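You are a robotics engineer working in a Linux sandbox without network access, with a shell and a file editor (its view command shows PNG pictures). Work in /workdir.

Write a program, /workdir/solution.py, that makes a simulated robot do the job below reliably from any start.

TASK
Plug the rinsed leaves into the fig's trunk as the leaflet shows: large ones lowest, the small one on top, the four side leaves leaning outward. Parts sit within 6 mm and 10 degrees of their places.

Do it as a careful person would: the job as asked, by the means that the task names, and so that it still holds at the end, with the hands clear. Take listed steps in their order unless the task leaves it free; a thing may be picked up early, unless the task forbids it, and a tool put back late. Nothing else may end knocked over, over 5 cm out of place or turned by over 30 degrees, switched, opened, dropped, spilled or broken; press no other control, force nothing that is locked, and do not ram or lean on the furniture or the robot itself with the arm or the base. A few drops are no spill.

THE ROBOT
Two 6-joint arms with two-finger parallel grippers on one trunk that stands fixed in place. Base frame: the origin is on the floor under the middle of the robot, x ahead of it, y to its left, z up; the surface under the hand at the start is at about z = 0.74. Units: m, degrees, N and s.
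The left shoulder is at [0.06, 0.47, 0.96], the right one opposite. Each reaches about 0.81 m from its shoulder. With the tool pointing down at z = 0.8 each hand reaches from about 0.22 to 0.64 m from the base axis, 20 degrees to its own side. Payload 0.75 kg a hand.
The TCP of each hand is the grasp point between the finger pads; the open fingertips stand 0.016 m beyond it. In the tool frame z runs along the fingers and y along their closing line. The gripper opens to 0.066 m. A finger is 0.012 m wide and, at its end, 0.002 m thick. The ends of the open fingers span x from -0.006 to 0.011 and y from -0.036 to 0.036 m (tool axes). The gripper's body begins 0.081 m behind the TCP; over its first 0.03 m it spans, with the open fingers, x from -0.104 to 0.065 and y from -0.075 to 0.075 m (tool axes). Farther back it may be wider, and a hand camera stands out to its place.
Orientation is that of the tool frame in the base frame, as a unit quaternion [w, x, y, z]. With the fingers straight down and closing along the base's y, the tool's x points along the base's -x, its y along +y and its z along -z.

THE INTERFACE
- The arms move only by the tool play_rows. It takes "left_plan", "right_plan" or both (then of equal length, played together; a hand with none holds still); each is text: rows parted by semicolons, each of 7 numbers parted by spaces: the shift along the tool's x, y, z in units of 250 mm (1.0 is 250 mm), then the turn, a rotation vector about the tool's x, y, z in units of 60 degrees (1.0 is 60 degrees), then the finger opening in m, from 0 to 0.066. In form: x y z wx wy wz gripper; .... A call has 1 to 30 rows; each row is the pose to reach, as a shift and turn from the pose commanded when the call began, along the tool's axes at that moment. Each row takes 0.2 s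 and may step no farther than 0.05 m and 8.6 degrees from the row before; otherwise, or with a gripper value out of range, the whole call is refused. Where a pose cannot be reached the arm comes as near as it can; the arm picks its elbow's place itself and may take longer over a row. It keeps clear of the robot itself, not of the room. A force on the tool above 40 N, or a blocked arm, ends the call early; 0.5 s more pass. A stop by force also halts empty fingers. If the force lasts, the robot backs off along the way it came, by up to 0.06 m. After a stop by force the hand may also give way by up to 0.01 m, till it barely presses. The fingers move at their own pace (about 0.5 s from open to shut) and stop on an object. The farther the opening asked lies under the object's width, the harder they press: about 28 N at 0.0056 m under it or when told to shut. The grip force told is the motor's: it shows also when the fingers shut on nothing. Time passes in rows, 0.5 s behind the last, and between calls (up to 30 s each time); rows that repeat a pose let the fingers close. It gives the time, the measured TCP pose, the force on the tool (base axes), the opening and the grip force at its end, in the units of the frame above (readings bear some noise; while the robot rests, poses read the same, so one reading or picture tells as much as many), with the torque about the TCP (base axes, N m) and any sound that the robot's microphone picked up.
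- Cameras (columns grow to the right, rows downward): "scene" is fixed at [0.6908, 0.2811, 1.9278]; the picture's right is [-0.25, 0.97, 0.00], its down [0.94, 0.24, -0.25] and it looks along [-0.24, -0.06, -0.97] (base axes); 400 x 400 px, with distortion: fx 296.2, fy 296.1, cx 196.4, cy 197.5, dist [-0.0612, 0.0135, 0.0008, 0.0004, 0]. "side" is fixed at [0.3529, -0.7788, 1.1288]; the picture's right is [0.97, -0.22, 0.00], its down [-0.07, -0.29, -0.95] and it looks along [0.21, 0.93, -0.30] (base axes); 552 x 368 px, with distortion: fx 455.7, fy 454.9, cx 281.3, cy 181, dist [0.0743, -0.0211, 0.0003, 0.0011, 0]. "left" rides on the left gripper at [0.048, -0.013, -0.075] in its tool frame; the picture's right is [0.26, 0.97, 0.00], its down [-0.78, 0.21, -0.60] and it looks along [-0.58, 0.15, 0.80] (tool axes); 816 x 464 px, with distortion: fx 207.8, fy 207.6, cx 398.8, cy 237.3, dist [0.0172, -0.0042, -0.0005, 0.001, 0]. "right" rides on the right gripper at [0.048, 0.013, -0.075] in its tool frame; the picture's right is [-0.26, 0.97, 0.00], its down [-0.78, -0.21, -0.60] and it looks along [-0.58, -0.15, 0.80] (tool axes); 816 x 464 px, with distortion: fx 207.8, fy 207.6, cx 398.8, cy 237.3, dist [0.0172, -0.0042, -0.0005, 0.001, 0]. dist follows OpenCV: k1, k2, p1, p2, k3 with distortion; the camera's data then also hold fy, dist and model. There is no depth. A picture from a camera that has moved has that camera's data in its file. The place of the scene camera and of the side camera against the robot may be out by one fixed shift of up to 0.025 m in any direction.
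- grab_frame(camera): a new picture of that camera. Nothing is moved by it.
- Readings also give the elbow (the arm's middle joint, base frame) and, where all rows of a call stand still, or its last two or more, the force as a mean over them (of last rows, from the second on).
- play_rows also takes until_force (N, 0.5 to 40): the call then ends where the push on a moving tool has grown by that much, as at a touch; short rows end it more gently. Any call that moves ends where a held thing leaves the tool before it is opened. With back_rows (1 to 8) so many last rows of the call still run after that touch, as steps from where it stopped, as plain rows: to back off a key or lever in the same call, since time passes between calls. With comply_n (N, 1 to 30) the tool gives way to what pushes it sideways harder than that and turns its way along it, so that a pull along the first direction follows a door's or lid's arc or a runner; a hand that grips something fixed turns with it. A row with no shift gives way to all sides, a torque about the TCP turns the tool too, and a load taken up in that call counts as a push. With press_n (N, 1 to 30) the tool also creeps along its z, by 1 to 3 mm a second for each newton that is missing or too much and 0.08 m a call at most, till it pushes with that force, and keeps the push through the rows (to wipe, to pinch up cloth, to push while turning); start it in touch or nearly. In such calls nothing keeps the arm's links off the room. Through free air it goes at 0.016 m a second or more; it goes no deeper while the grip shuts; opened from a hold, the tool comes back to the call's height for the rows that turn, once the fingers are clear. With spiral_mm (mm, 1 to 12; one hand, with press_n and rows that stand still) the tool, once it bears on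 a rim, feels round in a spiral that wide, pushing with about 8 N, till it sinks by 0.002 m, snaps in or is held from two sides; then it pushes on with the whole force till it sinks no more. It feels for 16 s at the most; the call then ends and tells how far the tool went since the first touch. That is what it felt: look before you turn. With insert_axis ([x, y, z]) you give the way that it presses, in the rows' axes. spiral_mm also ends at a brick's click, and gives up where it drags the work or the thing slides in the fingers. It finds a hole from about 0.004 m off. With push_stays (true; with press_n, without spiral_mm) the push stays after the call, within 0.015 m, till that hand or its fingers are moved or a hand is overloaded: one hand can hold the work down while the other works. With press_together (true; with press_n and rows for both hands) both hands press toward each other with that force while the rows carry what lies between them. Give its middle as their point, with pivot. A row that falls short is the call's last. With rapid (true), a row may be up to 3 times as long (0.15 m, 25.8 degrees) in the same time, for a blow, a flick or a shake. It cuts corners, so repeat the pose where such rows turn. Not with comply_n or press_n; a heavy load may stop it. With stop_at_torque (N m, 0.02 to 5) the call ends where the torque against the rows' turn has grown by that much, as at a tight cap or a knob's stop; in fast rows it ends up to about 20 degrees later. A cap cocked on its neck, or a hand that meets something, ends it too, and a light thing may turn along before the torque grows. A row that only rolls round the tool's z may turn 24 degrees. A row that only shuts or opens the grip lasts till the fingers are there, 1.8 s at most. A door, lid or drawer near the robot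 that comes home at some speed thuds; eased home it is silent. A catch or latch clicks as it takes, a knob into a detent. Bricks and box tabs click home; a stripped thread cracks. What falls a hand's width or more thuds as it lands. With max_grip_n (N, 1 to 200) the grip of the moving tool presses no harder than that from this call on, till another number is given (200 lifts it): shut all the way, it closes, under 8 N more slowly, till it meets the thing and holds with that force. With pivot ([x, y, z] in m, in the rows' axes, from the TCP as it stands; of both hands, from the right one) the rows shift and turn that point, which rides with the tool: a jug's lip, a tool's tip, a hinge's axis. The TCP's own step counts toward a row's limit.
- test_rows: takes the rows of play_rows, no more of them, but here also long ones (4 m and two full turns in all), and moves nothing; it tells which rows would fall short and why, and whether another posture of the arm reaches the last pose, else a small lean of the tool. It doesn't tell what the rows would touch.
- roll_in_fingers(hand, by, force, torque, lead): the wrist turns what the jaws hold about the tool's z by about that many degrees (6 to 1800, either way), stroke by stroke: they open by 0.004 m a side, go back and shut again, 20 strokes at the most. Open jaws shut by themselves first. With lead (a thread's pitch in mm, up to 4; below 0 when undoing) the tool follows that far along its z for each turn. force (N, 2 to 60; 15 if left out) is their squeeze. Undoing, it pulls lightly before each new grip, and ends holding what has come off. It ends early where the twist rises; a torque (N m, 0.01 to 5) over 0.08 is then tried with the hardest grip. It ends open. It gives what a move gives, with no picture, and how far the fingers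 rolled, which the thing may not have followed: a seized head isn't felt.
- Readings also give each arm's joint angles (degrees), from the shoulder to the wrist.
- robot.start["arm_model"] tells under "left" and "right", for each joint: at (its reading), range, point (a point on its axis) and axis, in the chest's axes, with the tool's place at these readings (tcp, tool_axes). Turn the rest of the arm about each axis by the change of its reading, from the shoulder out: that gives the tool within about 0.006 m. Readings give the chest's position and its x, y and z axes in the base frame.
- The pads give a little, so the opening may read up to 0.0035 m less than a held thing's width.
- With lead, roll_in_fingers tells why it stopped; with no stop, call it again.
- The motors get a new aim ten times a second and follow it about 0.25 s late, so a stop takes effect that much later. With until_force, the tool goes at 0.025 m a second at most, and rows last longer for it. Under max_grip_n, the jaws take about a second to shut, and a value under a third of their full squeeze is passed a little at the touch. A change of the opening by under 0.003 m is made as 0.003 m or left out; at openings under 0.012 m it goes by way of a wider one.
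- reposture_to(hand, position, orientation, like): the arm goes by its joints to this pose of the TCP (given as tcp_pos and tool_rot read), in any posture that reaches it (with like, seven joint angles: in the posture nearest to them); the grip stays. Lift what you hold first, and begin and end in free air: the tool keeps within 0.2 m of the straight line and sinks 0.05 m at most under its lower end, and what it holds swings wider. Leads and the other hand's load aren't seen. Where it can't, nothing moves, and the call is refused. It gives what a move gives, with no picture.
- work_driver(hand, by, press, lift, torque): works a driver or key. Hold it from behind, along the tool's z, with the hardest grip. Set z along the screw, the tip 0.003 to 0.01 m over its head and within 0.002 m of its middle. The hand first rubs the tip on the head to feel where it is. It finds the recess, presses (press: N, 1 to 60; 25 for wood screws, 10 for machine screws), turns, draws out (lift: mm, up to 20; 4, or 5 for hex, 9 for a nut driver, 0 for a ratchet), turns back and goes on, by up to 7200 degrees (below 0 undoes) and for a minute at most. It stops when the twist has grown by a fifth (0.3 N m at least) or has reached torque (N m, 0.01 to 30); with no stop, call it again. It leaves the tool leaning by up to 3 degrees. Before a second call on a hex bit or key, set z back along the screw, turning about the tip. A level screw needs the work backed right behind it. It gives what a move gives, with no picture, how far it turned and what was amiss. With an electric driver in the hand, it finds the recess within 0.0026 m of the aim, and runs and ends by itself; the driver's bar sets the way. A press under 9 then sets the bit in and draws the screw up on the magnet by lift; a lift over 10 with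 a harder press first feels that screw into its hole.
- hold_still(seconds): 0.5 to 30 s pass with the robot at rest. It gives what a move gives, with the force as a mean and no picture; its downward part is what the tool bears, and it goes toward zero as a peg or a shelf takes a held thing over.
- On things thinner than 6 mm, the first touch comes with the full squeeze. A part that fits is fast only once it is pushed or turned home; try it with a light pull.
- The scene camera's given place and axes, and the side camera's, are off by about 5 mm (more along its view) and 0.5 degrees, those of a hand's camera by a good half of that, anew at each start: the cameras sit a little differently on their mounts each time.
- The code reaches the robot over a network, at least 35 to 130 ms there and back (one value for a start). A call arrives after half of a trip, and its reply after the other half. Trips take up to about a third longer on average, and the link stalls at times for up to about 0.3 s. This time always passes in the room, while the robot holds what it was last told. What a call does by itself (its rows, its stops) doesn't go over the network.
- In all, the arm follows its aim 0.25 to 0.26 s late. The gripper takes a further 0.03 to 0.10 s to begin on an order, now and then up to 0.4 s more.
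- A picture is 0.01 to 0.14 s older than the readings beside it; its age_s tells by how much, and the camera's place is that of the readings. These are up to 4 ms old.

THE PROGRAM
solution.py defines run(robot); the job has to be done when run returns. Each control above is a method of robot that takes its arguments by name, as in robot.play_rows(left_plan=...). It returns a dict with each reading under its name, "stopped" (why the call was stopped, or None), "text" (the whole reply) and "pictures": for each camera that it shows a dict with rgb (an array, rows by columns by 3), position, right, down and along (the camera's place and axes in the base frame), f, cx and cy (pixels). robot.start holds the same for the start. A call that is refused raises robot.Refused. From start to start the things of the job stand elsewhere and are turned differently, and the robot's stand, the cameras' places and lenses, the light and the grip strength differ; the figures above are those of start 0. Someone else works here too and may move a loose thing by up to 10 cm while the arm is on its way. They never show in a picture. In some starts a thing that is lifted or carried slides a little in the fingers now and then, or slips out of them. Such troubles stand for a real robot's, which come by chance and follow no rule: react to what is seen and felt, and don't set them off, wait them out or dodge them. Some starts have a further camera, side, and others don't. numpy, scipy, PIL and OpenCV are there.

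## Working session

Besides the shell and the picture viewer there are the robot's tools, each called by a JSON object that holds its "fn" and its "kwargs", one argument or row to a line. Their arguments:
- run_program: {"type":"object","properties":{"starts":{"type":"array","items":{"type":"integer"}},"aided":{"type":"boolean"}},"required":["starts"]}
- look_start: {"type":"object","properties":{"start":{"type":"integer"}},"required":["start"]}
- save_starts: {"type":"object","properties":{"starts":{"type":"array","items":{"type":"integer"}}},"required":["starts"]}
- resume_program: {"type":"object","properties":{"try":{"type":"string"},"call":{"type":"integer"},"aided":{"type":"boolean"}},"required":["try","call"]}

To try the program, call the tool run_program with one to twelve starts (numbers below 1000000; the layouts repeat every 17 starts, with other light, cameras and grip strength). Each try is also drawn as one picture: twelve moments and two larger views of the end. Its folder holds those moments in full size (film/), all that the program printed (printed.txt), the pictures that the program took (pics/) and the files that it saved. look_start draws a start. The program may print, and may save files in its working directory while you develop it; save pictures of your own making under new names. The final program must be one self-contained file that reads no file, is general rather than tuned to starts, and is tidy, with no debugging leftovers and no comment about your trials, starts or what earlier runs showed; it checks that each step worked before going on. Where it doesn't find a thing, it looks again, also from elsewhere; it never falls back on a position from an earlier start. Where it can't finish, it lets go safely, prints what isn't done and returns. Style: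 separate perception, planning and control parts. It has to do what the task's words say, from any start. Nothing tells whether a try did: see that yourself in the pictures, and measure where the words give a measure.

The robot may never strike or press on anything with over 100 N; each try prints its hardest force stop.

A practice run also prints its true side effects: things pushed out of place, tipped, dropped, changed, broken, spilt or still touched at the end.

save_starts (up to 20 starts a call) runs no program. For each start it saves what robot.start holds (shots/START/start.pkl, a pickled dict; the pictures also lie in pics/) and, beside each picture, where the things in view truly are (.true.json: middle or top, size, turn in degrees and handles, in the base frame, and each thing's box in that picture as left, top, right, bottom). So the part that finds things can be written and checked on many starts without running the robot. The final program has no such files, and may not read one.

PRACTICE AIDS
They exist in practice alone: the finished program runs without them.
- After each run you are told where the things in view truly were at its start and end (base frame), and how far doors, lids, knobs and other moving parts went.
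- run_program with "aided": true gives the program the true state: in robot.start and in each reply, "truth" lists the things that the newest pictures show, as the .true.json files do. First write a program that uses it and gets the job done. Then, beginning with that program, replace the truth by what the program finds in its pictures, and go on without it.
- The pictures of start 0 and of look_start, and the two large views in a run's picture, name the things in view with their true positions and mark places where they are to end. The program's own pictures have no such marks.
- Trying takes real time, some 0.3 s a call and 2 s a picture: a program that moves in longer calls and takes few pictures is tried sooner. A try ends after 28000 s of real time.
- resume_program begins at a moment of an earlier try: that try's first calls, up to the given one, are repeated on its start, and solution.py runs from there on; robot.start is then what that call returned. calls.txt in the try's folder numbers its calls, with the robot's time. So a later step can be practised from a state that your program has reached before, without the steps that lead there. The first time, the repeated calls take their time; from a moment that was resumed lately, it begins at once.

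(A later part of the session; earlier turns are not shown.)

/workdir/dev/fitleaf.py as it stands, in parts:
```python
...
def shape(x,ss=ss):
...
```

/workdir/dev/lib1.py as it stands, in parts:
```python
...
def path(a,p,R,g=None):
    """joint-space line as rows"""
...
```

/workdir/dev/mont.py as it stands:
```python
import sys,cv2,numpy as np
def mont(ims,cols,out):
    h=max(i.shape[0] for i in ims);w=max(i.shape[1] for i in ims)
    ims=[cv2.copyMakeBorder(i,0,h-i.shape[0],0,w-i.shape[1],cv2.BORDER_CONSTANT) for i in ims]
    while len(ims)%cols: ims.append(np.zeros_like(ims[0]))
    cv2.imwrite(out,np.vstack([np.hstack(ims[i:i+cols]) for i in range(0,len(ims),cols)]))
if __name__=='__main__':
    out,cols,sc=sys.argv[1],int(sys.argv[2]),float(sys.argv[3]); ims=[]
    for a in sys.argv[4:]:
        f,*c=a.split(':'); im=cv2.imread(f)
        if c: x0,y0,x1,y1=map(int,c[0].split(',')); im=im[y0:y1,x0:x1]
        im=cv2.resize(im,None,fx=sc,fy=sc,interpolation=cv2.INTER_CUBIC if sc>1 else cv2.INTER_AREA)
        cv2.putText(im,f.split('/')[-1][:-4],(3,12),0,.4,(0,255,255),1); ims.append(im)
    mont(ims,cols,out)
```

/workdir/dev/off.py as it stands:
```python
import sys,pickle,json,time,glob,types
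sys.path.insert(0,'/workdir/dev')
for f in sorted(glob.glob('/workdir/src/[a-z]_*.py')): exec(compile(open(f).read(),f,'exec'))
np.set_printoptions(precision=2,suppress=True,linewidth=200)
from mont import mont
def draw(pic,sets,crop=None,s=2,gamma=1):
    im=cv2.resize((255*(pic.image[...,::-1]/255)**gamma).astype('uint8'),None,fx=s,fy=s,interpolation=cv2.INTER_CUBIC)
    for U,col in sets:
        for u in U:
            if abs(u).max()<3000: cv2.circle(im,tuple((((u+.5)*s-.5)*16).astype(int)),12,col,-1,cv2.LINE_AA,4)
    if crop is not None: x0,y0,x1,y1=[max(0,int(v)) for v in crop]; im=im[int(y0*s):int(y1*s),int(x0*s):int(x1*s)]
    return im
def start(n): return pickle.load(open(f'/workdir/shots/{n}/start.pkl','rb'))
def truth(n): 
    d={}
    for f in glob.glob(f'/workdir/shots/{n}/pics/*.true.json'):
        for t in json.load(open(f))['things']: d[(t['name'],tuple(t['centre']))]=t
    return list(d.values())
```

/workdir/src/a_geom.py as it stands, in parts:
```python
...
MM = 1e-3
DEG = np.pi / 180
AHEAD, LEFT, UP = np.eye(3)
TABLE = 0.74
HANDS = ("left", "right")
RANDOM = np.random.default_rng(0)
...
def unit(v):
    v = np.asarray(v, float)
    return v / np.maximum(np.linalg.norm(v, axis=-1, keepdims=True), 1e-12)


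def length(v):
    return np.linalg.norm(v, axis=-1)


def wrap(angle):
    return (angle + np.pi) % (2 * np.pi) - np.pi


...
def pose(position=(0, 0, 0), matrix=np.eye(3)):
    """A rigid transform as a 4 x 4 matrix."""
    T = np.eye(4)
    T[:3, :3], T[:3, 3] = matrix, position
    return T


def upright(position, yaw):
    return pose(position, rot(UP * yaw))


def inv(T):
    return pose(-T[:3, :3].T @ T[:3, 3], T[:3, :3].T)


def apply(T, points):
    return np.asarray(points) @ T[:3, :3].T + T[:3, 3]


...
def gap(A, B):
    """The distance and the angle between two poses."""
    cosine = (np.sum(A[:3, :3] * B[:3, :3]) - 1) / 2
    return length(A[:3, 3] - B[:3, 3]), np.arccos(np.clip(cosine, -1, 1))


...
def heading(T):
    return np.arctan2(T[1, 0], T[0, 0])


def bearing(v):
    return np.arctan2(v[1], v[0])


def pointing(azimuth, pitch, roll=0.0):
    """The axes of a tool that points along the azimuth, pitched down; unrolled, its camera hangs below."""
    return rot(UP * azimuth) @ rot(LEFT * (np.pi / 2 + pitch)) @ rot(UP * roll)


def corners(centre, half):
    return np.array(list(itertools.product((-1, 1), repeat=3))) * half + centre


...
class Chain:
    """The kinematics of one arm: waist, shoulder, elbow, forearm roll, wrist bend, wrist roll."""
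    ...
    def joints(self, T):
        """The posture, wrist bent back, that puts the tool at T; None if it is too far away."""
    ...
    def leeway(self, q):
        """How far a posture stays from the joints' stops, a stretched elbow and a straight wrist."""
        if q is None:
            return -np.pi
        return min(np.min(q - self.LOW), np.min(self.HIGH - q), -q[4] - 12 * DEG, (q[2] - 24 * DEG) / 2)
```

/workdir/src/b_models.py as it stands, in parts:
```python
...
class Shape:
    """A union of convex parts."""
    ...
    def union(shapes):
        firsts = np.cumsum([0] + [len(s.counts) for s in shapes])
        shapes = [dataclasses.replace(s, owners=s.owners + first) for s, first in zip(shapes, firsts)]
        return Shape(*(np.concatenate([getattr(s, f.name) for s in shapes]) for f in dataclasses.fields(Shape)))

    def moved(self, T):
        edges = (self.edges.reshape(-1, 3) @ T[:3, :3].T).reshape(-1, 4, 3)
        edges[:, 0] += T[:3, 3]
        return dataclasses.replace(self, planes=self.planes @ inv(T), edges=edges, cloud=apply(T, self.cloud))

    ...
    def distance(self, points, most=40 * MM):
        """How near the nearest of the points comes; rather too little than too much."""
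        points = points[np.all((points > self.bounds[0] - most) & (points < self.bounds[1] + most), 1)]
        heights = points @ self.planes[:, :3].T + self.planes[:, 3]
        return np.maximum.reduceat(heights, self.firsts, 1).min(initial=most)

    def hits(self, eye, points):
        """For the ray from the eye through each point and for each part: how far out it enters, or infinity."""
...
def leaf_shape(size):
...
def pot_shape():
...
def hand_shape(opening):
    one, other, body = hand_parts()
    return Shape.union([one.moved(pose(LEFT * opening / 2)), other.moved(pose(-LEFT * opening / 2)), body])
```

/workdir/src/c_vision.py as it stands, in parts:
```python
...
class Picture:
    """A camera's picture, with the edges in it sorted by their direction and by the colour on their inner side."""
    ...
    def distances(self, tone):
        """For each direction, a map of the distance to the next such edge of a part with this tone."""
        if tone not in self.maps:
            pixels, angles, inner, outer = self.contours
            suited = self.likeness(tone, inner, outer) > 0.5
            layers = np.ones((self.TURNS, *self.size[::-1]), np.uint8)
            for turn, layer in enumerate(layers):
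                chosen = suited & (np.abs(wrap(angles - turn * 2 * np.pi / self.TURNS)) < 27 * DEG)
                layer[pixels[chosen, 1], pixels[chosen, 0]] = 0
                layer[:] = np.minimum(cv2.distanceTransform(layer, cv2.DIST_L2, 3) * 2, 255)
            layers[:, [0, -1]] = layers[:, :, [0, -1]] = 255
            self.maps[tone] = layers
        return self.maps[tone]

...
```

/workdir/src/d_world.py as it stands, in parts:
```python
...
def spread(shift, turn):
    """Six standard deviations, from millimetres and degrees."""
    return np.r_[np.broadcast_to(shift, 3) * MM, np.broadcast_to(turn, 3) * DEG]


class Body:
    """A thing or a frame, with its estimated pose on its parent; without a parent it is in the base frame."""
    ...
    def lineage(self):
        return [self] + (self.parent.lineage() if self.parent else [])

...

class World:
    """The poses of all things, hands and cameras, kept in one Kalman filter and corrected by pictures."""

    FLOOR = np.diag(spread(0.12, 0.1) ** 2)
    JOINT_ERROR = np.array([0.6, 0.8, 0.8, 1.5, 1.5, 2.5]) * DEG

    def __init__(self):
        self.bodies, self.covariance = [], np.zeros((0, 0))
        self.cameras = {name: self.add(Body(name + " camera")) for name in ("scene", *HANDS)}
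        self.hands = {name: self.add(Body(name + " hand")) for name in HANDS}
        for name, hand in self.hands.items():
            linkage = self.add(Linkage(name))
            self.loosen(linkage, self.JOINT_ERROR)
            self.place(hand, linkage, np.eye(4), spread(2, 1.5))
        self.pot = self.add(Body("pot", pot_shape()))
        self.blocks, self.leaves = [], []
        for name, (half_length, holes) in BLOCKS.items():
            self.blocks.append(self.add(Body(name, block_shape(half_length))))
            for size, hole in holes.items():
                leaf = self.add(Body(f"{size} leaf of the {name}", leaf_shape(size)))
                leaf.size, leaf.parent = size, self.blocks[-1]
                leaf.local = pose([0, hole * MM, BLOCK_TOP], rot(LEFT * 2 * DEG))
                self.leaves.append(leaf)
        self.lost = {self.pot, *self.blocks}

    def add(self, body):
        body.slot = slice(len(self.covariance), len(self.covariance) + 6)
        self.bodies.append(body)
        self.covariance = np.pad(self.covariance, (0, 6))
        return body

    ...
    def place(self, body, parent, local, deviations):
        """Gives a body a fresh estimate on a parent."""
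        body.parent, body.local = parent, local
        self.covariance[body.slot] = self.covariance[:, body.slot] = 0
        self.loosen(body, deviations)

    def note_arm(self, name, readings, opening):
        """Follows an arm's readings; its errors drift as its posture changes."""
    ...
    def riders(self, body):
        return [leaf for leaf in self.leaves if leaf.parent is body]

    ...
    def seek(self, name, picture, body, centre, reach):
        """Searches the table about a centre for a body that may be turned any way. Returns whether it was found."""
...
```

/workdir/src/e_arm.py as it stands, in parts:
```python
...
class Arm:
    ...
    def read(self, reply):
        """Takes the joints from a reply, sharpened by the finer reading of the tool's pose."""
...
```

View /workdir/tmp/a.png

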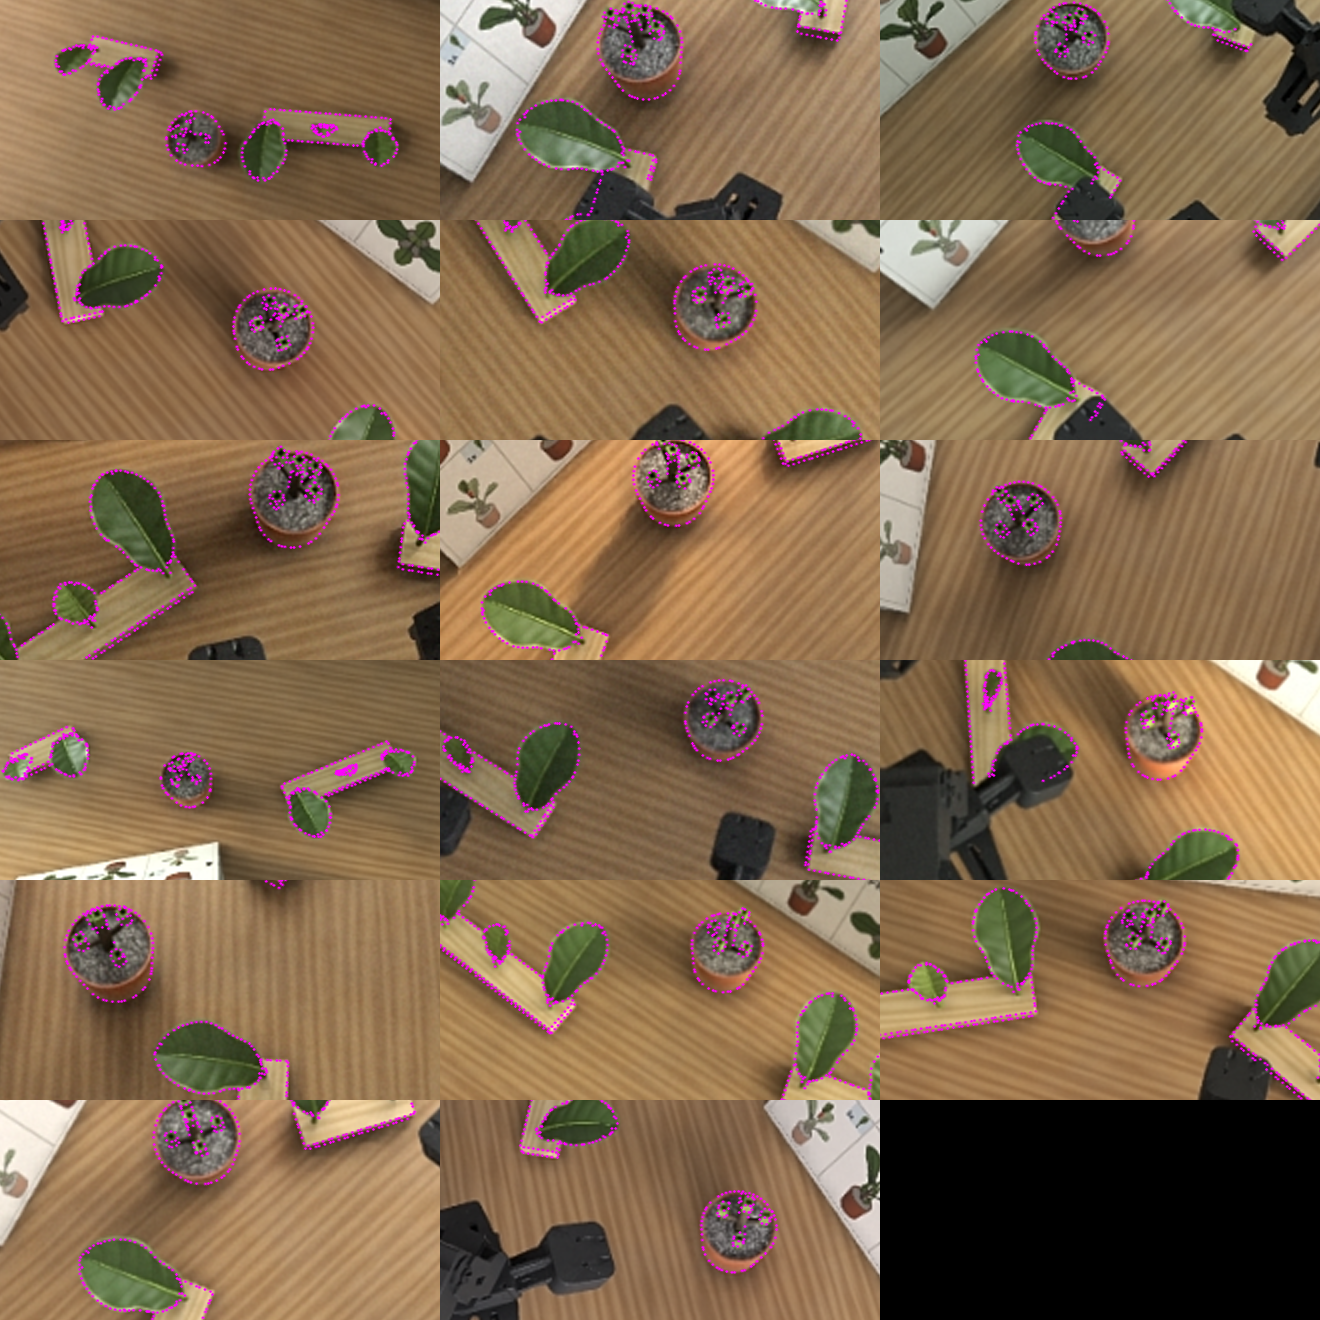

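```bash
cd /workdir; sed -i 's/np.minimum(cv2.distanceTransform(layer, cv2.DIST_L2, 3) \* 2, 255)/2 * np.minimum(cv2.distanceTransform(layer, cv2.DIST_L2, 3), 127)/' src/c_vision.py
git mv 2>/dev/null; mv src/e_arm.py src/f_arm.py
cat > src/e_plan.py <<'E'

# ==================================================================== planning

PAD = np.array([3.7, 0, 8]) * MM  # the point of the tool's frame at which the pads take a stem
NARROW, AJAR, WIDE = 16 * MM, 26 * MM, 50 * MM  # openings of the fingers


def other_hand(name):
    return HANDS[1 - HANDS.index(name)]


def grip(azimuth, pitch, height, roll=0):
    """The tool's pose in the frame of a leaf that it holds at this height; in degrees and millimetres."""
    axes = pointing(azimuth * DEG, pitch * DEG, roll * DEG)
    return pose(UP * height * MM - axes @ PAD, axes)


def backed(T, way):
    return T @ pose(-UP * way)


def raised(T, way):
    return pose(UP * way) @ T


def blade_of(size):
    cloud = leaf_shape(size).cloud
    return cloud[cloud[:, 2] > STEM + 2 * MM]


DRAWING_GRIPS = [grip(azimuth, pitch, 14.5) for azimuth in range(-60, 61, 15) for pitch in (25, 30, 35)]
PEG_GRIPS = [grip(azimuth, -90, -12) for azimuth in range(0, 360, 90)]
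PLUGGING_GRIPS = [grip(azimuth, pitch, height) for azimuth in np.arange(90, 271, 7.5)
                  for pitch, height in ((0, 14), (0, 16), (8, 14), (16, 14), (32, 22), (40, 22), (48, 23))]
POT_GRIPS = [grip(azimuth, pitch, 168) for azimuth in range(0, 360, 90) for pitch in (30, 15)]


@functools.cache
def plugging_grips(size):
    """The grips that leave the fingers room at a socket when all leaves up to this size are in; with that room."""
    clouds, seat = [pot_shape().cloud, apply(SEATS[size][0], blade_of(size))], SEATS[size][0]
    for earlier in list(SEATS)[:min(list(SEATS).index(size) + 1, 2)]:
        clouds += [apply(T, leaf_shape(earlier).cloud) for T in SEATS[earlier] if T is not seat]
    cloud = apply(inv(seat), np.vstack(clouds))
    rooms = [min(hand_shape(NARROW).distance(apply(inv(backed(G, way)), cloud)) for way in (0, 10 * MM, 25 * MM))
             for G in PLUGGING_GRIPS]
    return [(room, G) for room, G in zip(rooms, PLUGGING_GRIPS) if room > 0.5 * max(rooms)]


class Room:
    """The free space for one arm, with what it holds, among all else that is known."""

    LEVERS = np.array([0.8, 0.8, 0.6, 0.3, 0.35, 0.17])  # about how far the hand or its load swings per radian

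    def __init__(self, world, name, opening=None, without=(), extra=()):
        hand, other = world.hands[name], world.hands[other_hand(name)].parent
        loads = [leaf for leaf in world.riders(hand) if leaf not in without]
        self.chain = hand.parent.chain
        self.shapes = [hand.shape if opening is None else hand_shape(opening)]
        self.shapes += [leaf.shape.moved(leaf.local) for leaf in loads]
        self.hull = np.vstack([shape.cloud[ConvexHull(shape.cloud).vertices] for shape in self.shapes])
        elbow, wrist = other.chain.links(other.readings)[2][2:4]
        forearm = [corners(point, 25 * MM) for point in np.linspace(elbow, wrist, 8)]
        things = [apply(body.pose, body.shape.cloud) for body in world.things([hand, *loads, *without])]
        self.cloud = np.vstack([*forearm, *things, *extra])

    def around(self, T):
        """The least distance from the hand at T, and its load, to anything else."""
        x, _, z = apply(T, self.hull).T
        cloud = apply(inv(T), self.cloud)
        return min(z.min() - TABLE, np.maximum(x - PLATE[0], z - PLATE[1]).min(),
                   *(shape.distance(cloud) for shape in self.shapes))

    def clearance(self, q):
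        T, _, points = self.chain.links(q)
        offsets, forearm = self.cloud[::3] - points[2], points[3] - points[2]
        beside = offsets - np.clip(offsets @ forearm / (forearm @ forearm), 0, 1)[:, None] * forearm
        return min(self.around(T), length(beside).min() - 35 * MM)

    def merit(self, poses, enough):
        """1 if the arm takes all these poses with ease and has enough room there; under 0 if it cannot."""
        postures = [self.chain.joints(T) for T in poses]
        ease = min(min(self.chain.leeway(q) for q in postures) / (8 * DEG), 1)
        return min(ease, *(self.clearance(q) / enough for q in postures)) if ease > 0 else ease

    def route(self, start, goal):
        """Postures that lead from start to goal by straight moves of the joints; None if none are found."""
        ends = [(q, self.clearance(q)) for q in (start, goal)]

        def way(a, b):
            return np.abs(a - b) @ self.LEVERS

        def free(a, b):
            share = 0
            while share < 1:
                q = a + (b - a) * share
                spare = self.clearance(q) - min(22 * MM, *(room - 3 * MM + 0.04 * way(q, end) for end, room in ends))
                if spare < 0:
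                    return False
                share += (spare + 12 * MM) / max(way(a, b), MM)
            return True

        if free(start, goal):
            return [goal]
        trees = [[start]], [[goal]]
        for width in np.linspace(8, 45, 250) * DEG:
            near = start + (goal - start) * np.clip(RANDOM.uniform(-0.3, 1.3), 0, 1)
            via = near + width * (RANDOM.normal(size=6) * [0.6, 0.5, 0.5, 1, 1, 1] + [-0.2, -0.7, 0, 0, 0, 0])
            if self.chain.leeway(via) < 0 or self.clearance(via) < 22 * MM:
                continue
            links = [next((path for path in sorted(tree, key=lambda p: len(p) + way(p[-1], via))[:3]
                           if free(via, path[-1])), None) for tree in trees]
            if all(links):
                return links[0][1:] + [via] + links[1][::-1]
            for tree, link in zip(trees, links):
                tree += [link + [via]] if link else []
        return None


def best_of(options, rough, fine, most=40):
    """The option with the highest fine merit, and that merit; the cheap rough merit must be an upper bound of it."""
    best = -np.inf, None
    for bound, option in sorted(((rough(option), option) for option in options), key=lambda pair: -pair[0])[:most]:
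        if bound <= max(best[0], 0):
            break
        best = max(best, (min(bound, fine(option)), option), key=lambda pair: pair[0])
    return best

E
sed -i 's/^TABLE = 0.74/TABLE = 0.74\nPLATE = 0.16, 0.82  # how far ahead and how high the plate under the robot reaches/' src/a_geom.py
cat > tmp/t3.py <<'E'
exec(open('/workdir/dev/off.py').read())
for size in SEATS:
    t=time.time(); g=plugging_grips(size); print(size,len(g),round(time.time()-t,2))
    rows={}
    for r,G in g:
        z=G[:3,2]; rows.setdefault((round(-np.arcsin(z[2])/DEG),round(apply(G,PAD)[2]*1e3)),[]).append((round(bearing(z)/DEG),round(float(r)*1e3,1)))
    for k,v in sorted(rows.items()): print(k,[x for x in v if x[0]>0])
c=Chain('left'); T=pose([.4,.1,1],pointing(-1,.2)); t=time.time()
for i in range(1000): c.leeway(c.joints(T))
print(time.time()-t)
E
python3 tmp/t3.py
```

```text
large 48 1.9
(0, 14) [(105, 4.2), (112, 5.7), (120, 6.0), (128, 6.0), (135, 5.9), (142, 6.0), (150, 6.0)]
(0, 16) [(105, 4.2), (112, 6.8), (120, 6.7), (128, 6.2), (135, 5.3), (142, 5.1), (150, 5.1)]
(8, 14) [(105, 3.5), (112, 6.7), (120, 6.7), (128, 6.4), (135, 5.2), (142, 5.2)]
(16, 14) [(112, 6.0), (120, 6.5), (128, 5.7), (135, 3.9)]
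medium 48 0.8
(0, 14) [(135, 5.6), (142, 6.0), (150, 6.0), (158, 5.7), (165, 5.8), (172, 5.9), (180, 5.7)]
(0, 16) [(135, 5.6), (142, 6.2), (150, 6.5), (158, 6.3), (165, 6.5), (172, 6.6), (180, 6.8)]
(8, 14) [(135, 5.0), (142, 6.1), (150, 6.5), (158, 6.7), (165, 6.8), (172, 6.7), (180, 6.7)]
(16, 14) [(150, 4.3), (158, 4.9), (165, 5.5), (172, 5.8), (180, 6.0)]
small 4 0.91
(40, 22) [(90, 2.7), (105, 1.5)]
0.037805795669555664
```

```bash
cd /workdir; cat > tmp/t3.py <<'E'
exec(open('/workdir/dev/off.py').read())
seat=SEATS['small'][0]
cl=dict(own=blade_of('small'),pot=apply(inv(seat),pot_shape().cloud),L=np.vstack([apply(inv(seat)@T,leaf_shape('large').cloud) for T in SEATS['large']]),M=np.vstack([apply(inv(seat)@T,leaf_shape('medium').cloud) for T in SEATS['medium']]))
for az in (60,75,82,90,98,105,120):
  for h in (18,22):
    print(az,h,end=': ')
    for p in (35,40,45,50,55,60):
        G=grip(az,p,h); print('%d:'%p+'/'.join('%.0f'%(1e3*hand_shape(w).distance(apply(inv(G),cl[k]))) for k,w in (('own',.0072),('own',.016),('pot',.016),('L',.016),('M',.016))),end='  ')
    print()
E
python3 tmp/t3.py; cat > tmp/v.py <<'E'
import pickle,sys,cv2
sys.path.insert(0,'/workdir/dev')
from mont import mont
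L=pickle.load(open('/workdir/runs/007_start2/log.pkl','rb'))
ims=[cv2.resize(list(L[i]['pic'].values())[0]['rgb'][0:260,270:540,::-1],None,fx=1.7,fy=1.7,interpolation=cv2.INTER_CUBIC) for i in (13,14,15,16,18,20)]
mont(ims,3,'/workdir/tmp/a.png')
E
python3 tmp/v.py
```

```text
60 18: 35:-1/2/7/-9/-2  40:-2/0/7/-1/-2  45:-3/-2/7/4/-1  50:-3/-3/6/11/2  55:-3/-3/7/17/5  60:-3/-3/7/23/9  
60 22: 35:-2/1/11/-6/-2  40:-3/-1/10/2/-0  45:-4/-3/10/7/1  50:-3/-3/10/13/4  55:-3/-3/10/20/7  60:-4/-4/10/25/10  
75 18: 35:1/3/7/-9/5  40:-1/1/7/-2/7  45:-3/-0/7/5/8  50:-3/-2/6/11/9  55:-4/-3/7/17/10  60:-4/-3/7/23/12  
75 22: 35:-0/1/11/-6/7  40:-3/-0/10/2/8  45:-3/-2/10/7/9  50:-3/-3/10/14/10  55:-3/-3/10/20/12  60:-4/-4/10/24/13  
82 18: 35:2/4/7/-7/10  40:-0/2/7/-1/10  45:-2/1/7/4/11  50:-3/-2/7/10/12  55:-3/-2/7/16/13  60:-4/-2/7/21/13  
82 22: 35:-0/3/11/-4/10  40:-2/1/10/-0/11  45:-3/-1/10/6/12  50:-4/-2/10/12/13  55:-4/-3/10/18/14  60:-4/-2/10/24/15  
90 18: 35:3/5/7/-7/14  40:0/4/7/-0/14  45:-1/1/7/5/15  50:-2/-1/7/11/16  55:-3/-1/7/15/16  60:-5/-5/7/21/17  
90 22: 35:2/4/11/-4/15  40:-0/3/11/2/15  45:-3/-1/10/8/16  50:-3/-1/10/12/17  55:-4/-2/10/18/18  60:-3/-3/10/24/18  
98 18: 35:4/6/7/-7/10  40:2/4/7/-1/10  45:-0/2/7/4/11  50:-1/-0/7/10/12  55:-3/-2/6/16/13  60:-6/-5/7/21/13  
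98 22: 35:3/6/11/-4/10  40:1/3/10/-0/11  45:-1/1/10/6/12  50:-2/-0/10/12/13  55:-3/-2/10/18/14  60:-4/-4/10/24/15  
105 18: 35:3/7/7/-9/6  40:3/5/7/-2/7  45:1/3/7/5/8  50:-1/1/7/11/9  55:-3/-2/6/17/10  60:-6/-4/7/22/12  
105 22: 35:3/6/10/-6/7  40:2/5/10/2/8  45:-0/2/10/8/9  50:-2/-0/10/14/10  55:-3/-2/10/20/12  60:-5/-5/10/25/13  
120 18: 35:-1/4/7/-9/-2  40:-1/4/7/-1/-2  45:-1/4/7/4/-1  50:-0/1/6/11/2  55:-2/-1/7/17/5  60:-5/-3/7/23/9  
120 22: 35:-1/3/10/-6/-2  40:-1/3/10/2/-0  45:-1/3/10/7/1  50:-1/1/10/13/4  55:-3/-3/10/20/7  60:-5/-5/10/25/10  
```

View /workdir/tmp/a.png

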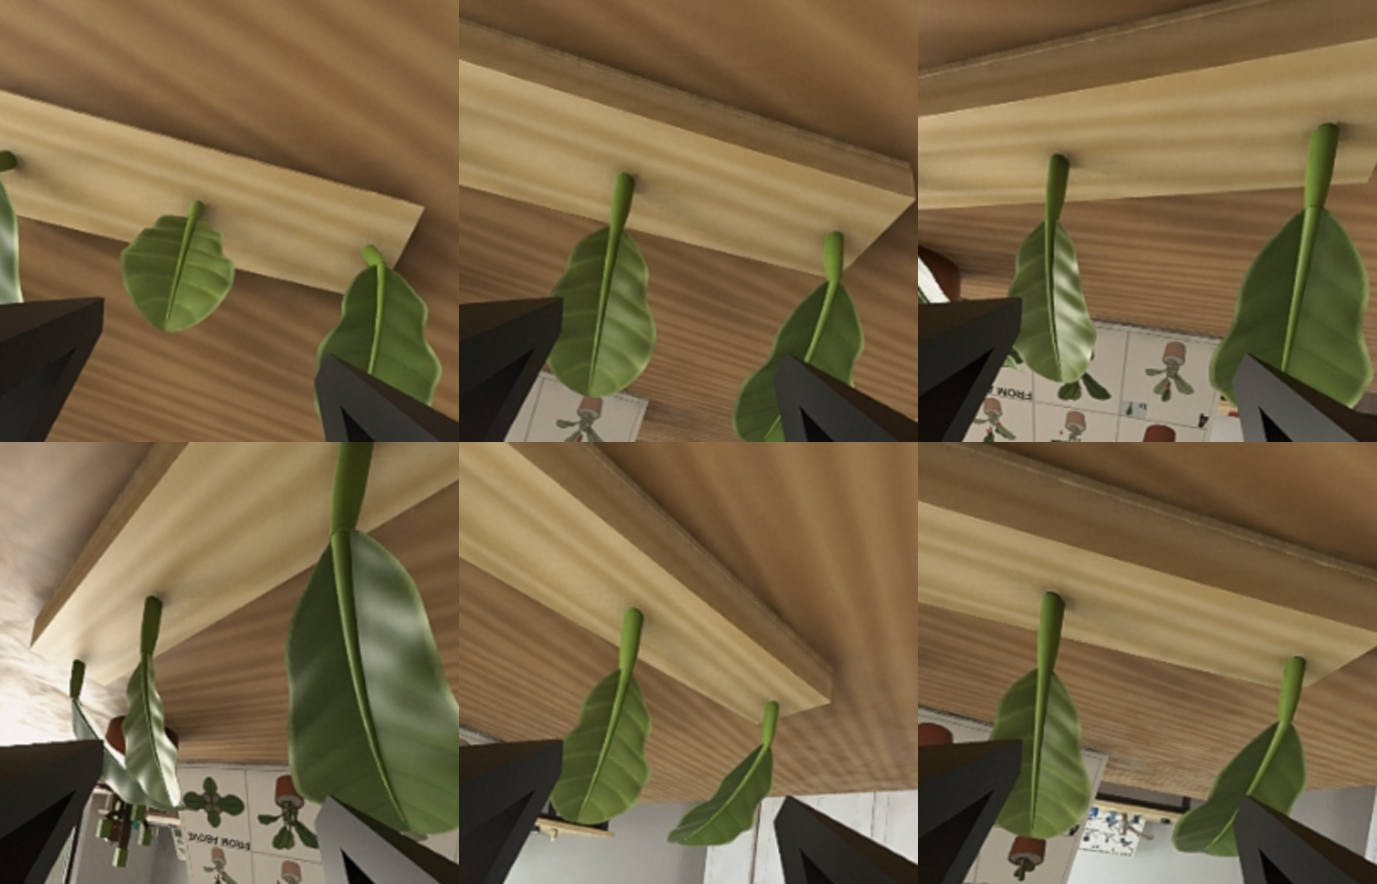

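```bash
cd /workdir; python3 - <<'E'
s=open('src/d_world.py').read()
s=s.replace('''class World:''','''class Hand(Body):
    """A gripper on its linkage. Postures are in terms of the joints' readings, poses are true ones."""

    def joints(self, T):
        q = self.parent.chain.joints(T @ inv(self.local))
        return None if q is None else q - self.parent.errors

    def links(self, q):
        """The hand's pose, the elbow and the wrist in a posture."""
        T, _, points = self.parent.chain.links(q + self.parent.errors)
        return T @ self.local, points[2], points[3]

    def ease(self, poses):
        """1 if the arm takes all these poses with ease; under 0 if it cannot."""
        return min(1, *(self.parent.chain.leeway(self.joints(T)) / (8 * DEG) for T in poses))


class World:''').replace('self.add(Body(name + " hand"))','self.add(Hand(name + " hand"))')
open('src/d_world.py','w').write(s)
s=open('src/e_plan.py').read()
a=s.index('DRAWING_GRIPS ='); b=s.index('    def route(')
s=s[:a]+'''DRAWING_GRIPS = [(0.9 - abs(azimuth) / 400 - abs(pitch - 30) / 100, grip(azimuth, pitch, 14.5))
                 for azimuth in range(-60, 61, 15) for pitch in (25, 30, 35)]
PEG_GRIPS = [grip(azimuth, -90, -12) for azimuth in range(0, 360, 90)]
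PLUGGING_GRIPS = [grip(azimuth, pitch, height) for azimuth in np.arange(90, 271, 7.5)
                  for pitch, height in ((0, 15), (8, 14), (16, 14), (45, 19))]
POT_GRIPS = [grip(azimuth, 30, 168) for azimuth in range(0, 360, 90)]
STANDOFF = 70 * MM


@functools.cache
def surroundings(size):
    """The points of the plant around a socket, in the frame of its seat, when all other leaves so far are in."""
    seat, clouds = SEATS[size][0], [pot_shape().cloud]
    for earlier in ("large",) if size == "large" else ("large", "medium"):
        clouds += [apply(T, leaf_shape(earlier).cloud) for T in SEATS[earlier] if T is not seat]
    return apply(inv(seat), np.vstack(clouds))


def finger_room(size, G):
    """The room that a grip leaves the fingers when they let go of a seated leaf and draw back."""
    shape, views = hand_shape(NARROW), [inv(backed(G, way * MM)) for way in (0, 10, 25)]
    return min(min(shape.distance(apply(T, surroundings(size))), shape.distance(apply(T, blade_of(size))) + 1.5 * MM)
               for T in views)


@functools.cache
def plugging_grips(size):
    """The grips that suit a socket of this size, each with its merit."""
    rooms = np.array([finger_room(size, G) for G in PLUGGING_GRIPS])
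    return [(merit, G) for merit, G in zip(rooms / rooms.max(), PLUGGING_GRIPS) if merit > 0.55]


class Room:
    """The free space for one arm, with what it holds, among all else that is known."""

    LEVERS = np.array([0.8, 0.8, 0.6, 0.3, 0.35, 0.17])  # about how far the hand or its load swings per radian

    def __init__(self, world, name, opening=None, without=(), extra=()):
        self.hand, other = world.hands[name], world.hands[other_hand(name)]
        self.chain = self.hand.parent.chain
        loads = [leaf for leaf in world.riders(self.hand) if leaf not in without]
        self.shapes = [self.hand.shape if opening is None else hand_shape(opening)]
        self.shapes += [leaf.shape.moved(leaf.local) for leaf in loads]
        self.hull = np.vstack([shape.cloud[ConvexHull(shape.cloud).vertices] for shape in self.shapes])
        clouds = [apply(body.pose, body.shape.cloud) for body in world.things([self.hand, *loads, *without])]
        if other not in without:
            clouds += [corners(point, 25 * MM) for point in np.linspace(*other.links(other.parent.readings)[1:], 8)]
        self.cloud = np.vstack([np.zeros((1, 3)), *clouds, *extra])

    def clearance(self, q):
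        """The least distance from the hand, its load and the forearm to anything else."""
        T, elbow, wrist = self.hand.links(q)
        x, _, z = apply(T, self.hull).T
        cloud, offsets, forearm = apply(inv(T), self.cloud), self.cloud[::3] - elbow, wrist - elbow
        beside = offsets - np.clip(offsets @ forearm / (forearm @ forearm), 0, 1)[:, None] * forearm
        return min(z.min() - TABLE, np.maximum(x - PLATE[0], z - PLATE[1]).min(), length(beside).min() - 35 * MM,
                   *(shape.distance(cloud) for shape in self.shapes))

    def least(self, poses):
        return min(self.clearance(self.hand.joints(T)) for T in poses)

'''+s[b:]
s+='''
def effort(world, name, T):
    """How far the joints of an arm are from the pose T; about 1 for a very long way."""
    hand = world.hands[name]
    q = hand.joints(T)
    return 1 if q is None else np.abs(q - hand.parent.readings) @ Room.LEVERS / 3


def rest_pose(name):
    side = 1 if name == "left" else -1
    return pose([0.27, 0.22 * side, 1.08], pointing(-90 * DEG * side, 10 * DEG))


def plugging_poses(T):
    """The hand's poses from afar, over the socket, and with the leaf seated."""
    return [backed(raised(T, PEG + 14 * MM), STANDOFF), raised(T, PEG + 5 * MM), T]


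def plan_plugging(world, leaf, seats, pot, grips=None, away=None):
    """The merit of the best way to plug a leaf in, with its seat and grip; it ignores collisions if away is None."""
    hand = world.hands[leaf.hand]
    options = [(merit, seat, G) for seat in seats for merit, G in grips or plugging_grips(leaf.size)]
    if away is None:
        return max(min(merit, hand.ease([pot @ seat @ G])) for merit, seat, G in options), None
    room = Room(world, leaf.hand, NARROW, [world.pot, *world.hands.values(), *world.riders(world.pot), leaf, *away])
    return best_of(options, lambda o: min(o[0], hand.ease(plugging_poses(pot @ o[1] @ o[2]))),
                   lambda o: room.least(plugging_poses(pot @ o[1] @ o[2])) / (15 * MM))


def free_seats(world, size):
    return [seat for seat in SEATS[size] if all(gap(seat, leaf.local)[0] > 15 * MM for leaf in world.riders(world.pot))]


def plan_seats(world, leaves, pot, thorough=True):
    """Shares the free seats out among leaves of one size. Returns the least merit and a seat for each leaf."""
    seats = free_seats(world, leaves[0].size)
    gone = world.leaves[:world.leaves.index(leaves[0])]
    merits = [[plan_plugging(world, leaf, [seat], pot, away=gone + leaves[:k] if thorough else None)[0] for seat in seats]
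              for k, leaf in enumerate(leaves)]
    merit, order = max((min(row[k] for row, k in zip(merits, order)), order)
                       for order in itertools.permutations(range(len(seats)), len(leaves)))
    return merit, [seats[k] for k in order]


def workability(world, leaves, pot, thorough=True):
    """The least merit of plugging these leaves in, with the pot at this pose."""
    return min(plan_seats(world, list(group), pot, thorough)[0] for _, group in itertools.groupby(leaves, lambda l: l.size))


def pot_way_is_free(world, start, goal):
    others = [body for body in world.things([world.pot, *world.hands.values()]) if world.pot not in body.lineage()]
    cloud = np.vstack([apply(body.pose, body.shape.cloud[::4]) for body in others])[:, :2]
    gaps = [length(cloud - point).min() - POT_RADIUS for point in np.linspace(start[:2, 3], goal[:2, 3], 8)]
    return min(gaps) > min(15 * MM, gaps[0] - MM) and gaps[-1] > 15 * MM


def plan_workplace(world, leaves, home):
    """A pose for the pot at which both arms reach their sockets; preferably little turned from its home."""
    def rough(T):
        cost = length(T[:2, 3] - home[:2, 3]) + 0.25 * (abs(wrap(heading(T) - heading(home))) > 27 * DEG)
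        return (0.7 - 0.7 * cost) * workability(world, leaves, T, False) / 0.7

    places = [upright([x, y, TABLE], heading(home) + turn * DEG) for x, y, turn in
              zip(*RANDOM.uniform([0.42, -0.13], [0.58, 0.08], (500, 2)).T, RANDOM.choice([-45, -26, -13, 0, 13, 26, 45], 500))]
    places = [T for T in places if pot_way_is_free(world, world.pot.pose, T)]
    return best_of(places, rough, lambda T: workability(world, leaves, T))


def plan_pot_grip(world, goal):
    """A hand and its grip on the top socket, to slide the pot to the goal."""
    def poses(G):
        return [backed(T @ G, way) for T in (world.pot.pose, goal) for way in (0, STANDOFF)]

    rooms = {name: Room(world, name, AJAR, [world.pot, *world.hands.values()]) for name in HANDS}
    return best_of(itertools.product(HANDS, POT_GRIPS), lambda o: world.hands[o[0]].ease(poses(o[1])),
                   lambda o: rooms[o[0]].least(poses(o[1])) / (10 * MM))


def plan_drawing(world, leaf, wanted):
    """The grip to draw a leaf out of its block; the wanted grips are preferred."""
    hand, T = world.hands[leaf.hand], leaf.pose
    room = Room(world, leaf.hand, NARROW, [leaf, *world.hands.values()], [apply(T, blade_of(leaf.size))])
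    return best_of([(1 + merit, G) for merit, G in wanted] + DRAWING_GRIPS,
                   lambda o: o[0] * hand.ease([T @ o[1], backed(T @ o[1], STANDOFF), raised(T @ o[1], 40 * MM)]),
                   lambda o: o[0] * min(room.least([backed(T @ o[1], way) for way in (0, 30 * MM, STANDOFF)]) / (4 * MM), 1))


def plan_meeting(world, leaf, giver, grips):
    """A pose of a leaf, over free table, at which the other hand can take it; with the best of its grips."""
    taker, held = other_hand(giver), inv(leaf.local)
    rooms = [Room(world, giver, without=[world.hands[taker]]), Room(world, taker, AJAR, [leaf, world.hands[giver]])]

    def poses(option):
        T, G = option
        return [[T @ held, backed(T @ held, STANDOFF)], [T @ G, backed(T @ G, STANDOFF)]]

    def rough(option):
        mine, yours = poses(option)
        if (ease := world.hands[giver].ease(mine)) < 0.5 or (ease := min(ease, world.hands[taker].ease(yours))) < 0.5:
            return 0
        return ease - 0.5 * (effort(world, giver, mine[0]) + effort(world, taker, yours[0])) - (option[0][2, 3] - 0.9)

    places = RANDOM.uniform([0.27, -0.08, 0.9], [0.36, 0.08, 1.1], (4000, 3))
    turns = Rotation.random(len(places), RANDOM).as_matrix()
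    options = [(pose(p, R), grips[k % len(grips)]) for k, (p, R) in enumerate(zip(places, turns))]
    return best_of(options, rough, lambda o: min(room.least(p) for room, p in zip(rooms, poses(o))) / (35 * MM), 150)


def plan_view(world, name, points, nearest, margin, across=None):
    """A pose of the hand from which its camera sees these points, if wanted across another line of sight."""
    hand, camera, centre = world.hands[name], world.cameras[name], points.mean(0)
    room = Room(world, name, WIDE)
    screens = Shape.union([body.shape.moved(body.pose) for body in world.things([hand])])
    options = []
    for azimuth, pitch, roll, far in RANDOM.uniform([-180, 10, -100, 0], [180, 70, 100, 1], (1200, 4)):
        axes = pointing(azimuth * DEG, pitch * DEG, roll * DEG)
        sight = axes @ unit([-0.2, 0, 1])
        merit = 1 - 0.2 * far - (0 if across is None else 0.7 * abs(sight @ across))
        options.append((merit, pose(centre - sight * (nearest + 0.07 * far) - axes @ camera.local[:3, 3], axes)))

    def fine(option):
        if (clearance := room.least([option[1]])) < margin:
            return 0
        eye = apply(option[1], camera.local[:3, 3])
        return option[0] * np.mean(screens.hits(eye, points).min(1) > length(points - eye) - 10 * MM) * min(clearance / margin, 1)

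    merit, option = best_of(options, lambda o: o[0] * hand.ease([o[1]]) - 0.3 * effort(world, name, o[1]), fine, 150)
    return option[1] if merit > 0 else None

'''
s=s.replace("return (0.7 - 0.7 * cost) * workability(world, leaves, T, False) / 0.7","return (1 - cost) * workability(world, leaves, T, False)")
open('src/e_plan.py','w').write(s)
s=open('src/d_world.py').read()
s=s.replace("        self.lost = {self.pot, *self.blocks}","        self.leaves.sort(key=lambda leaf: list(SEATS).index(leaf.size))\n        self.lost = {self.pot, *self.blocks}")
open('src/d_world.py','w').write(s)
E
cat >> dev/off.py <<'E'
def world_of(n):
    import os
    st=start(n); W=World(); f=f'/workdir/tmp/w{n}.pkl'
    for h in HANDS: W.note_arm(h,np.delete(st[h+'_joint angles'],2)*DEG,st[h+'_width'])
    if not os.path.exists(f):
        pic=Picture(st['pictures']['scene']); W.place(W.cameras['scene'],None,pic.pose,spread(15,.6))
        for b in [W.pot]+W.blocks: W.seek('scene',pic,b,[.5,0],.22)
        d=[t for t in truth(n) if t['name'].startswith('pot')][0]['centre']-W.pot.pose[:3,3]; d[2]=0
        pickle.dump([upright([*(b.pose[:3,3]+d)[:2],TABLE],heading(b.pose)) for b in [W.pot]+W.blocks],open(f,'wb'))
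    for b,T in zip([W.pot]+W.blocks,pickle.load(open(f,'rb'))): W.place(b,None,T,spread(1,1))
    W.lost=set()
    for h in HANDS:
        W.note_arm(h,W.hands[h].joints(rest_pose(h)),.05); W.place(W.cameras[h],W.hands[h],pose([.048,.013 if h=='right' else -.013,-.075]),spread(1,1))
    for l in W.leaves: l.hand='left' if l.pose[1,3]>W.pot.pose[1,3] else 'right'
    return W
def ap(G): z=G[:3,2]; return (round(bearing(z)/DEG),round(-np.arcsin(z[2])/DEG))
E
cat > tmp/t4.py <<'E'
exec(open('/workdir/dev/off.py').read())
print(Chain('left').joints(rest_pose('left'))/DEG)
for size in SEATS: print(size,[(*ap(G),round(float(m),2)) for m,G in plugging_grips(size) if ap(G)[0]>0])
for n in map(int,sys.argv[1:]):
    W=world_of(n); t=time.time(); home=W.pot.pose
    m,T=plan_workplace(W,W.leaves,home); print(n,'home',home[:2,3],round(wrap(2*heading(home))/2/DEG),'->',round(m,2),T[:2,3],round(wrap(heading(T)-heading(home))/DEG),round(time.time()-t,1),end=' ')
    m,(h,G)=plan_pot_grip(W,T); print(h,round(m,2),end=' | '); W.pot.local=T
    for k,l in enumerate(W.leaves):
        m0,seats=plan_seats(W,[x for x in W.leaves[k:] if x.size==l.size],T); m,(_,seat,G)=plan_plugging(W,l,seats[:1],T,away=[])
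        wanted=[(a,g) for a,g in plugging_grips(l.size) if plan_plugging(W,l,free_seats(W,l.size) if l.size=='small' else [seat],T,[(a,g)],[])[0]>.5]
        md,(_,D)=plan_drawing(W,l,wanted)
        print(l.size[0],l.hand[0],round(m,2),ap(G),round(md,2),ap(D),end=' | '); W.place(l,W.pot,seat,spread(1,1))
    print(flush=True)
E
python3 tmp/t4.py 0 1 2 3 4 5 6 7 8 > tmp/o1 2>&1 & python3 tmp/t4.py 9 10 11 12 13 14 15 16 2>&1 | tail -n +5 > tmp/o2; wait; cat tmp/o1 tmp/o2
```

```text
[ 14.25 -19.57 139.12 -91.89 -72.75  61.99]
large [(105, 0, 0.61), (112, 0, 0.97), (112, 8, 0.98), (112, 16, 0.95), (120, 0, 0.96), (120, 8, 0.98), (120, 16, 0.94), (128, 0, 0.99), (128, 8, 0.98), (128, 16, 0.94), (135, 0, 1.0), (135, 8, 0.97), (135, 16, 0.78), (142, 0, 0.99), (142, 8, 0.98), (142, 16, 0.68), (150, 0, 0.96)]
medium [(135, 0, 0.82), (135, 8, 0.73), (142, 0, 0.99), (142, 8, 0.99), (150, 0, 0.96), (150, 8, 0.98), (150, 16, 0.85), (158, 0, 0.97), (158, 8, 0.98), (158, 16, 0.93), (165, 0, 0.99), (165, 8, 0.99), (165, 16, 0.94), (172, 0, 0.96), (172, 8, 0.98), (172, 16, 0.94), (180, 0, 0.97), (180, 8, 0.98), (180, 16, 0.95)]
small [(98, 45, 0.83), (105, 45, 1.0), (112, 45, 0.98)]
0 home [ 0.59 -0.05] 5 -> 0.84 [ 0.45 -0.02] 26 2.2 right 1 | l l 1.0 (-150, 0) 0.65 (-30, 25) | l r 1.0 (135, 0) 0.9 (0, 30) | m l 0.98 (-142, 8) 0.9 (0, 30) | m r 1.0 (-165, 0) 0.9 (0, 30) | s l 1.0 (-105, 45) 1.3 (-105, 45) | 
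1 home [ 0.58 -0.07] 14 -> 0.87 [ 0.48 -0.05] 26 2.3 Traceback (most recent call last):
  File "/workdir/tmp/t4.py", line 7, in <module>
    m,(h,G)=plan_pot_grip(W,T); print(h,round(m,2),end=' | '); W.pot.local=T
      ^^^^^
TypeError: cannot unpack non-iterable NoneType object
9 home [ 0.6  -0.07] -19 -> 0.84 [ 0.46 -0.04] -13 4.7 right 0.42 | l l 1.0 (-150, 0) 0.85 (0, 35) | l r 1.0 (135, 0) 0.9 (0, 30) | m l 1.0 (-165, 0) 0.9 (0, 30) | m r 0.99 (142, 0) 0.9 (0, 30) | s l 0.98 (112, 45) 0.82 (0, 30) | 
10 home [ 0.6  -0.08] -35 -> 0.84 [0.47 0.  ] -26 3.3 right 1 | l l 0.99 (-120, 8) 0.9 (0, 30) | l r 1.0 (-150, 0) 0.9 (0, 30) | m l 1.0 (-165, 0) 0.9 (0, 30) | m r 0.99 (165, 0) 0.9 (0, 30) | s l 0.98 (-112, 45) 1.23 (-112, 45) | 
11 home [ 0.58 -0.02] -15 -> 0.83 [ 0.44 -0.08] -13 1.7 left 1 | l l 1.0 (-120, 0) 0.9 (0, 30) | l r 1.0 (135, 0) 0.81 (15, 25) | m l 1.0 (-165, 0) 0.9 (0, 30) | m r 0.99 (142, 8) 0.9 (0, 30) | s l 0.98 (112, 45) 0.82 (0, 30) | 
12 home [ 0.63 -0.09] 29 -> 0.85 [ 0.48 -0.06] 26 1.7 Traceback (most recent call last):
  File "/workdir/tmp/t4.py", line 7, in <module>
    m,(h,G)=plan_pot_grip(W,T); print(h,round(m,2),end=' | '); W.pot.local=T
      ^^^^^
TypeError: cannot unpack non-iterable NoneType object
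```

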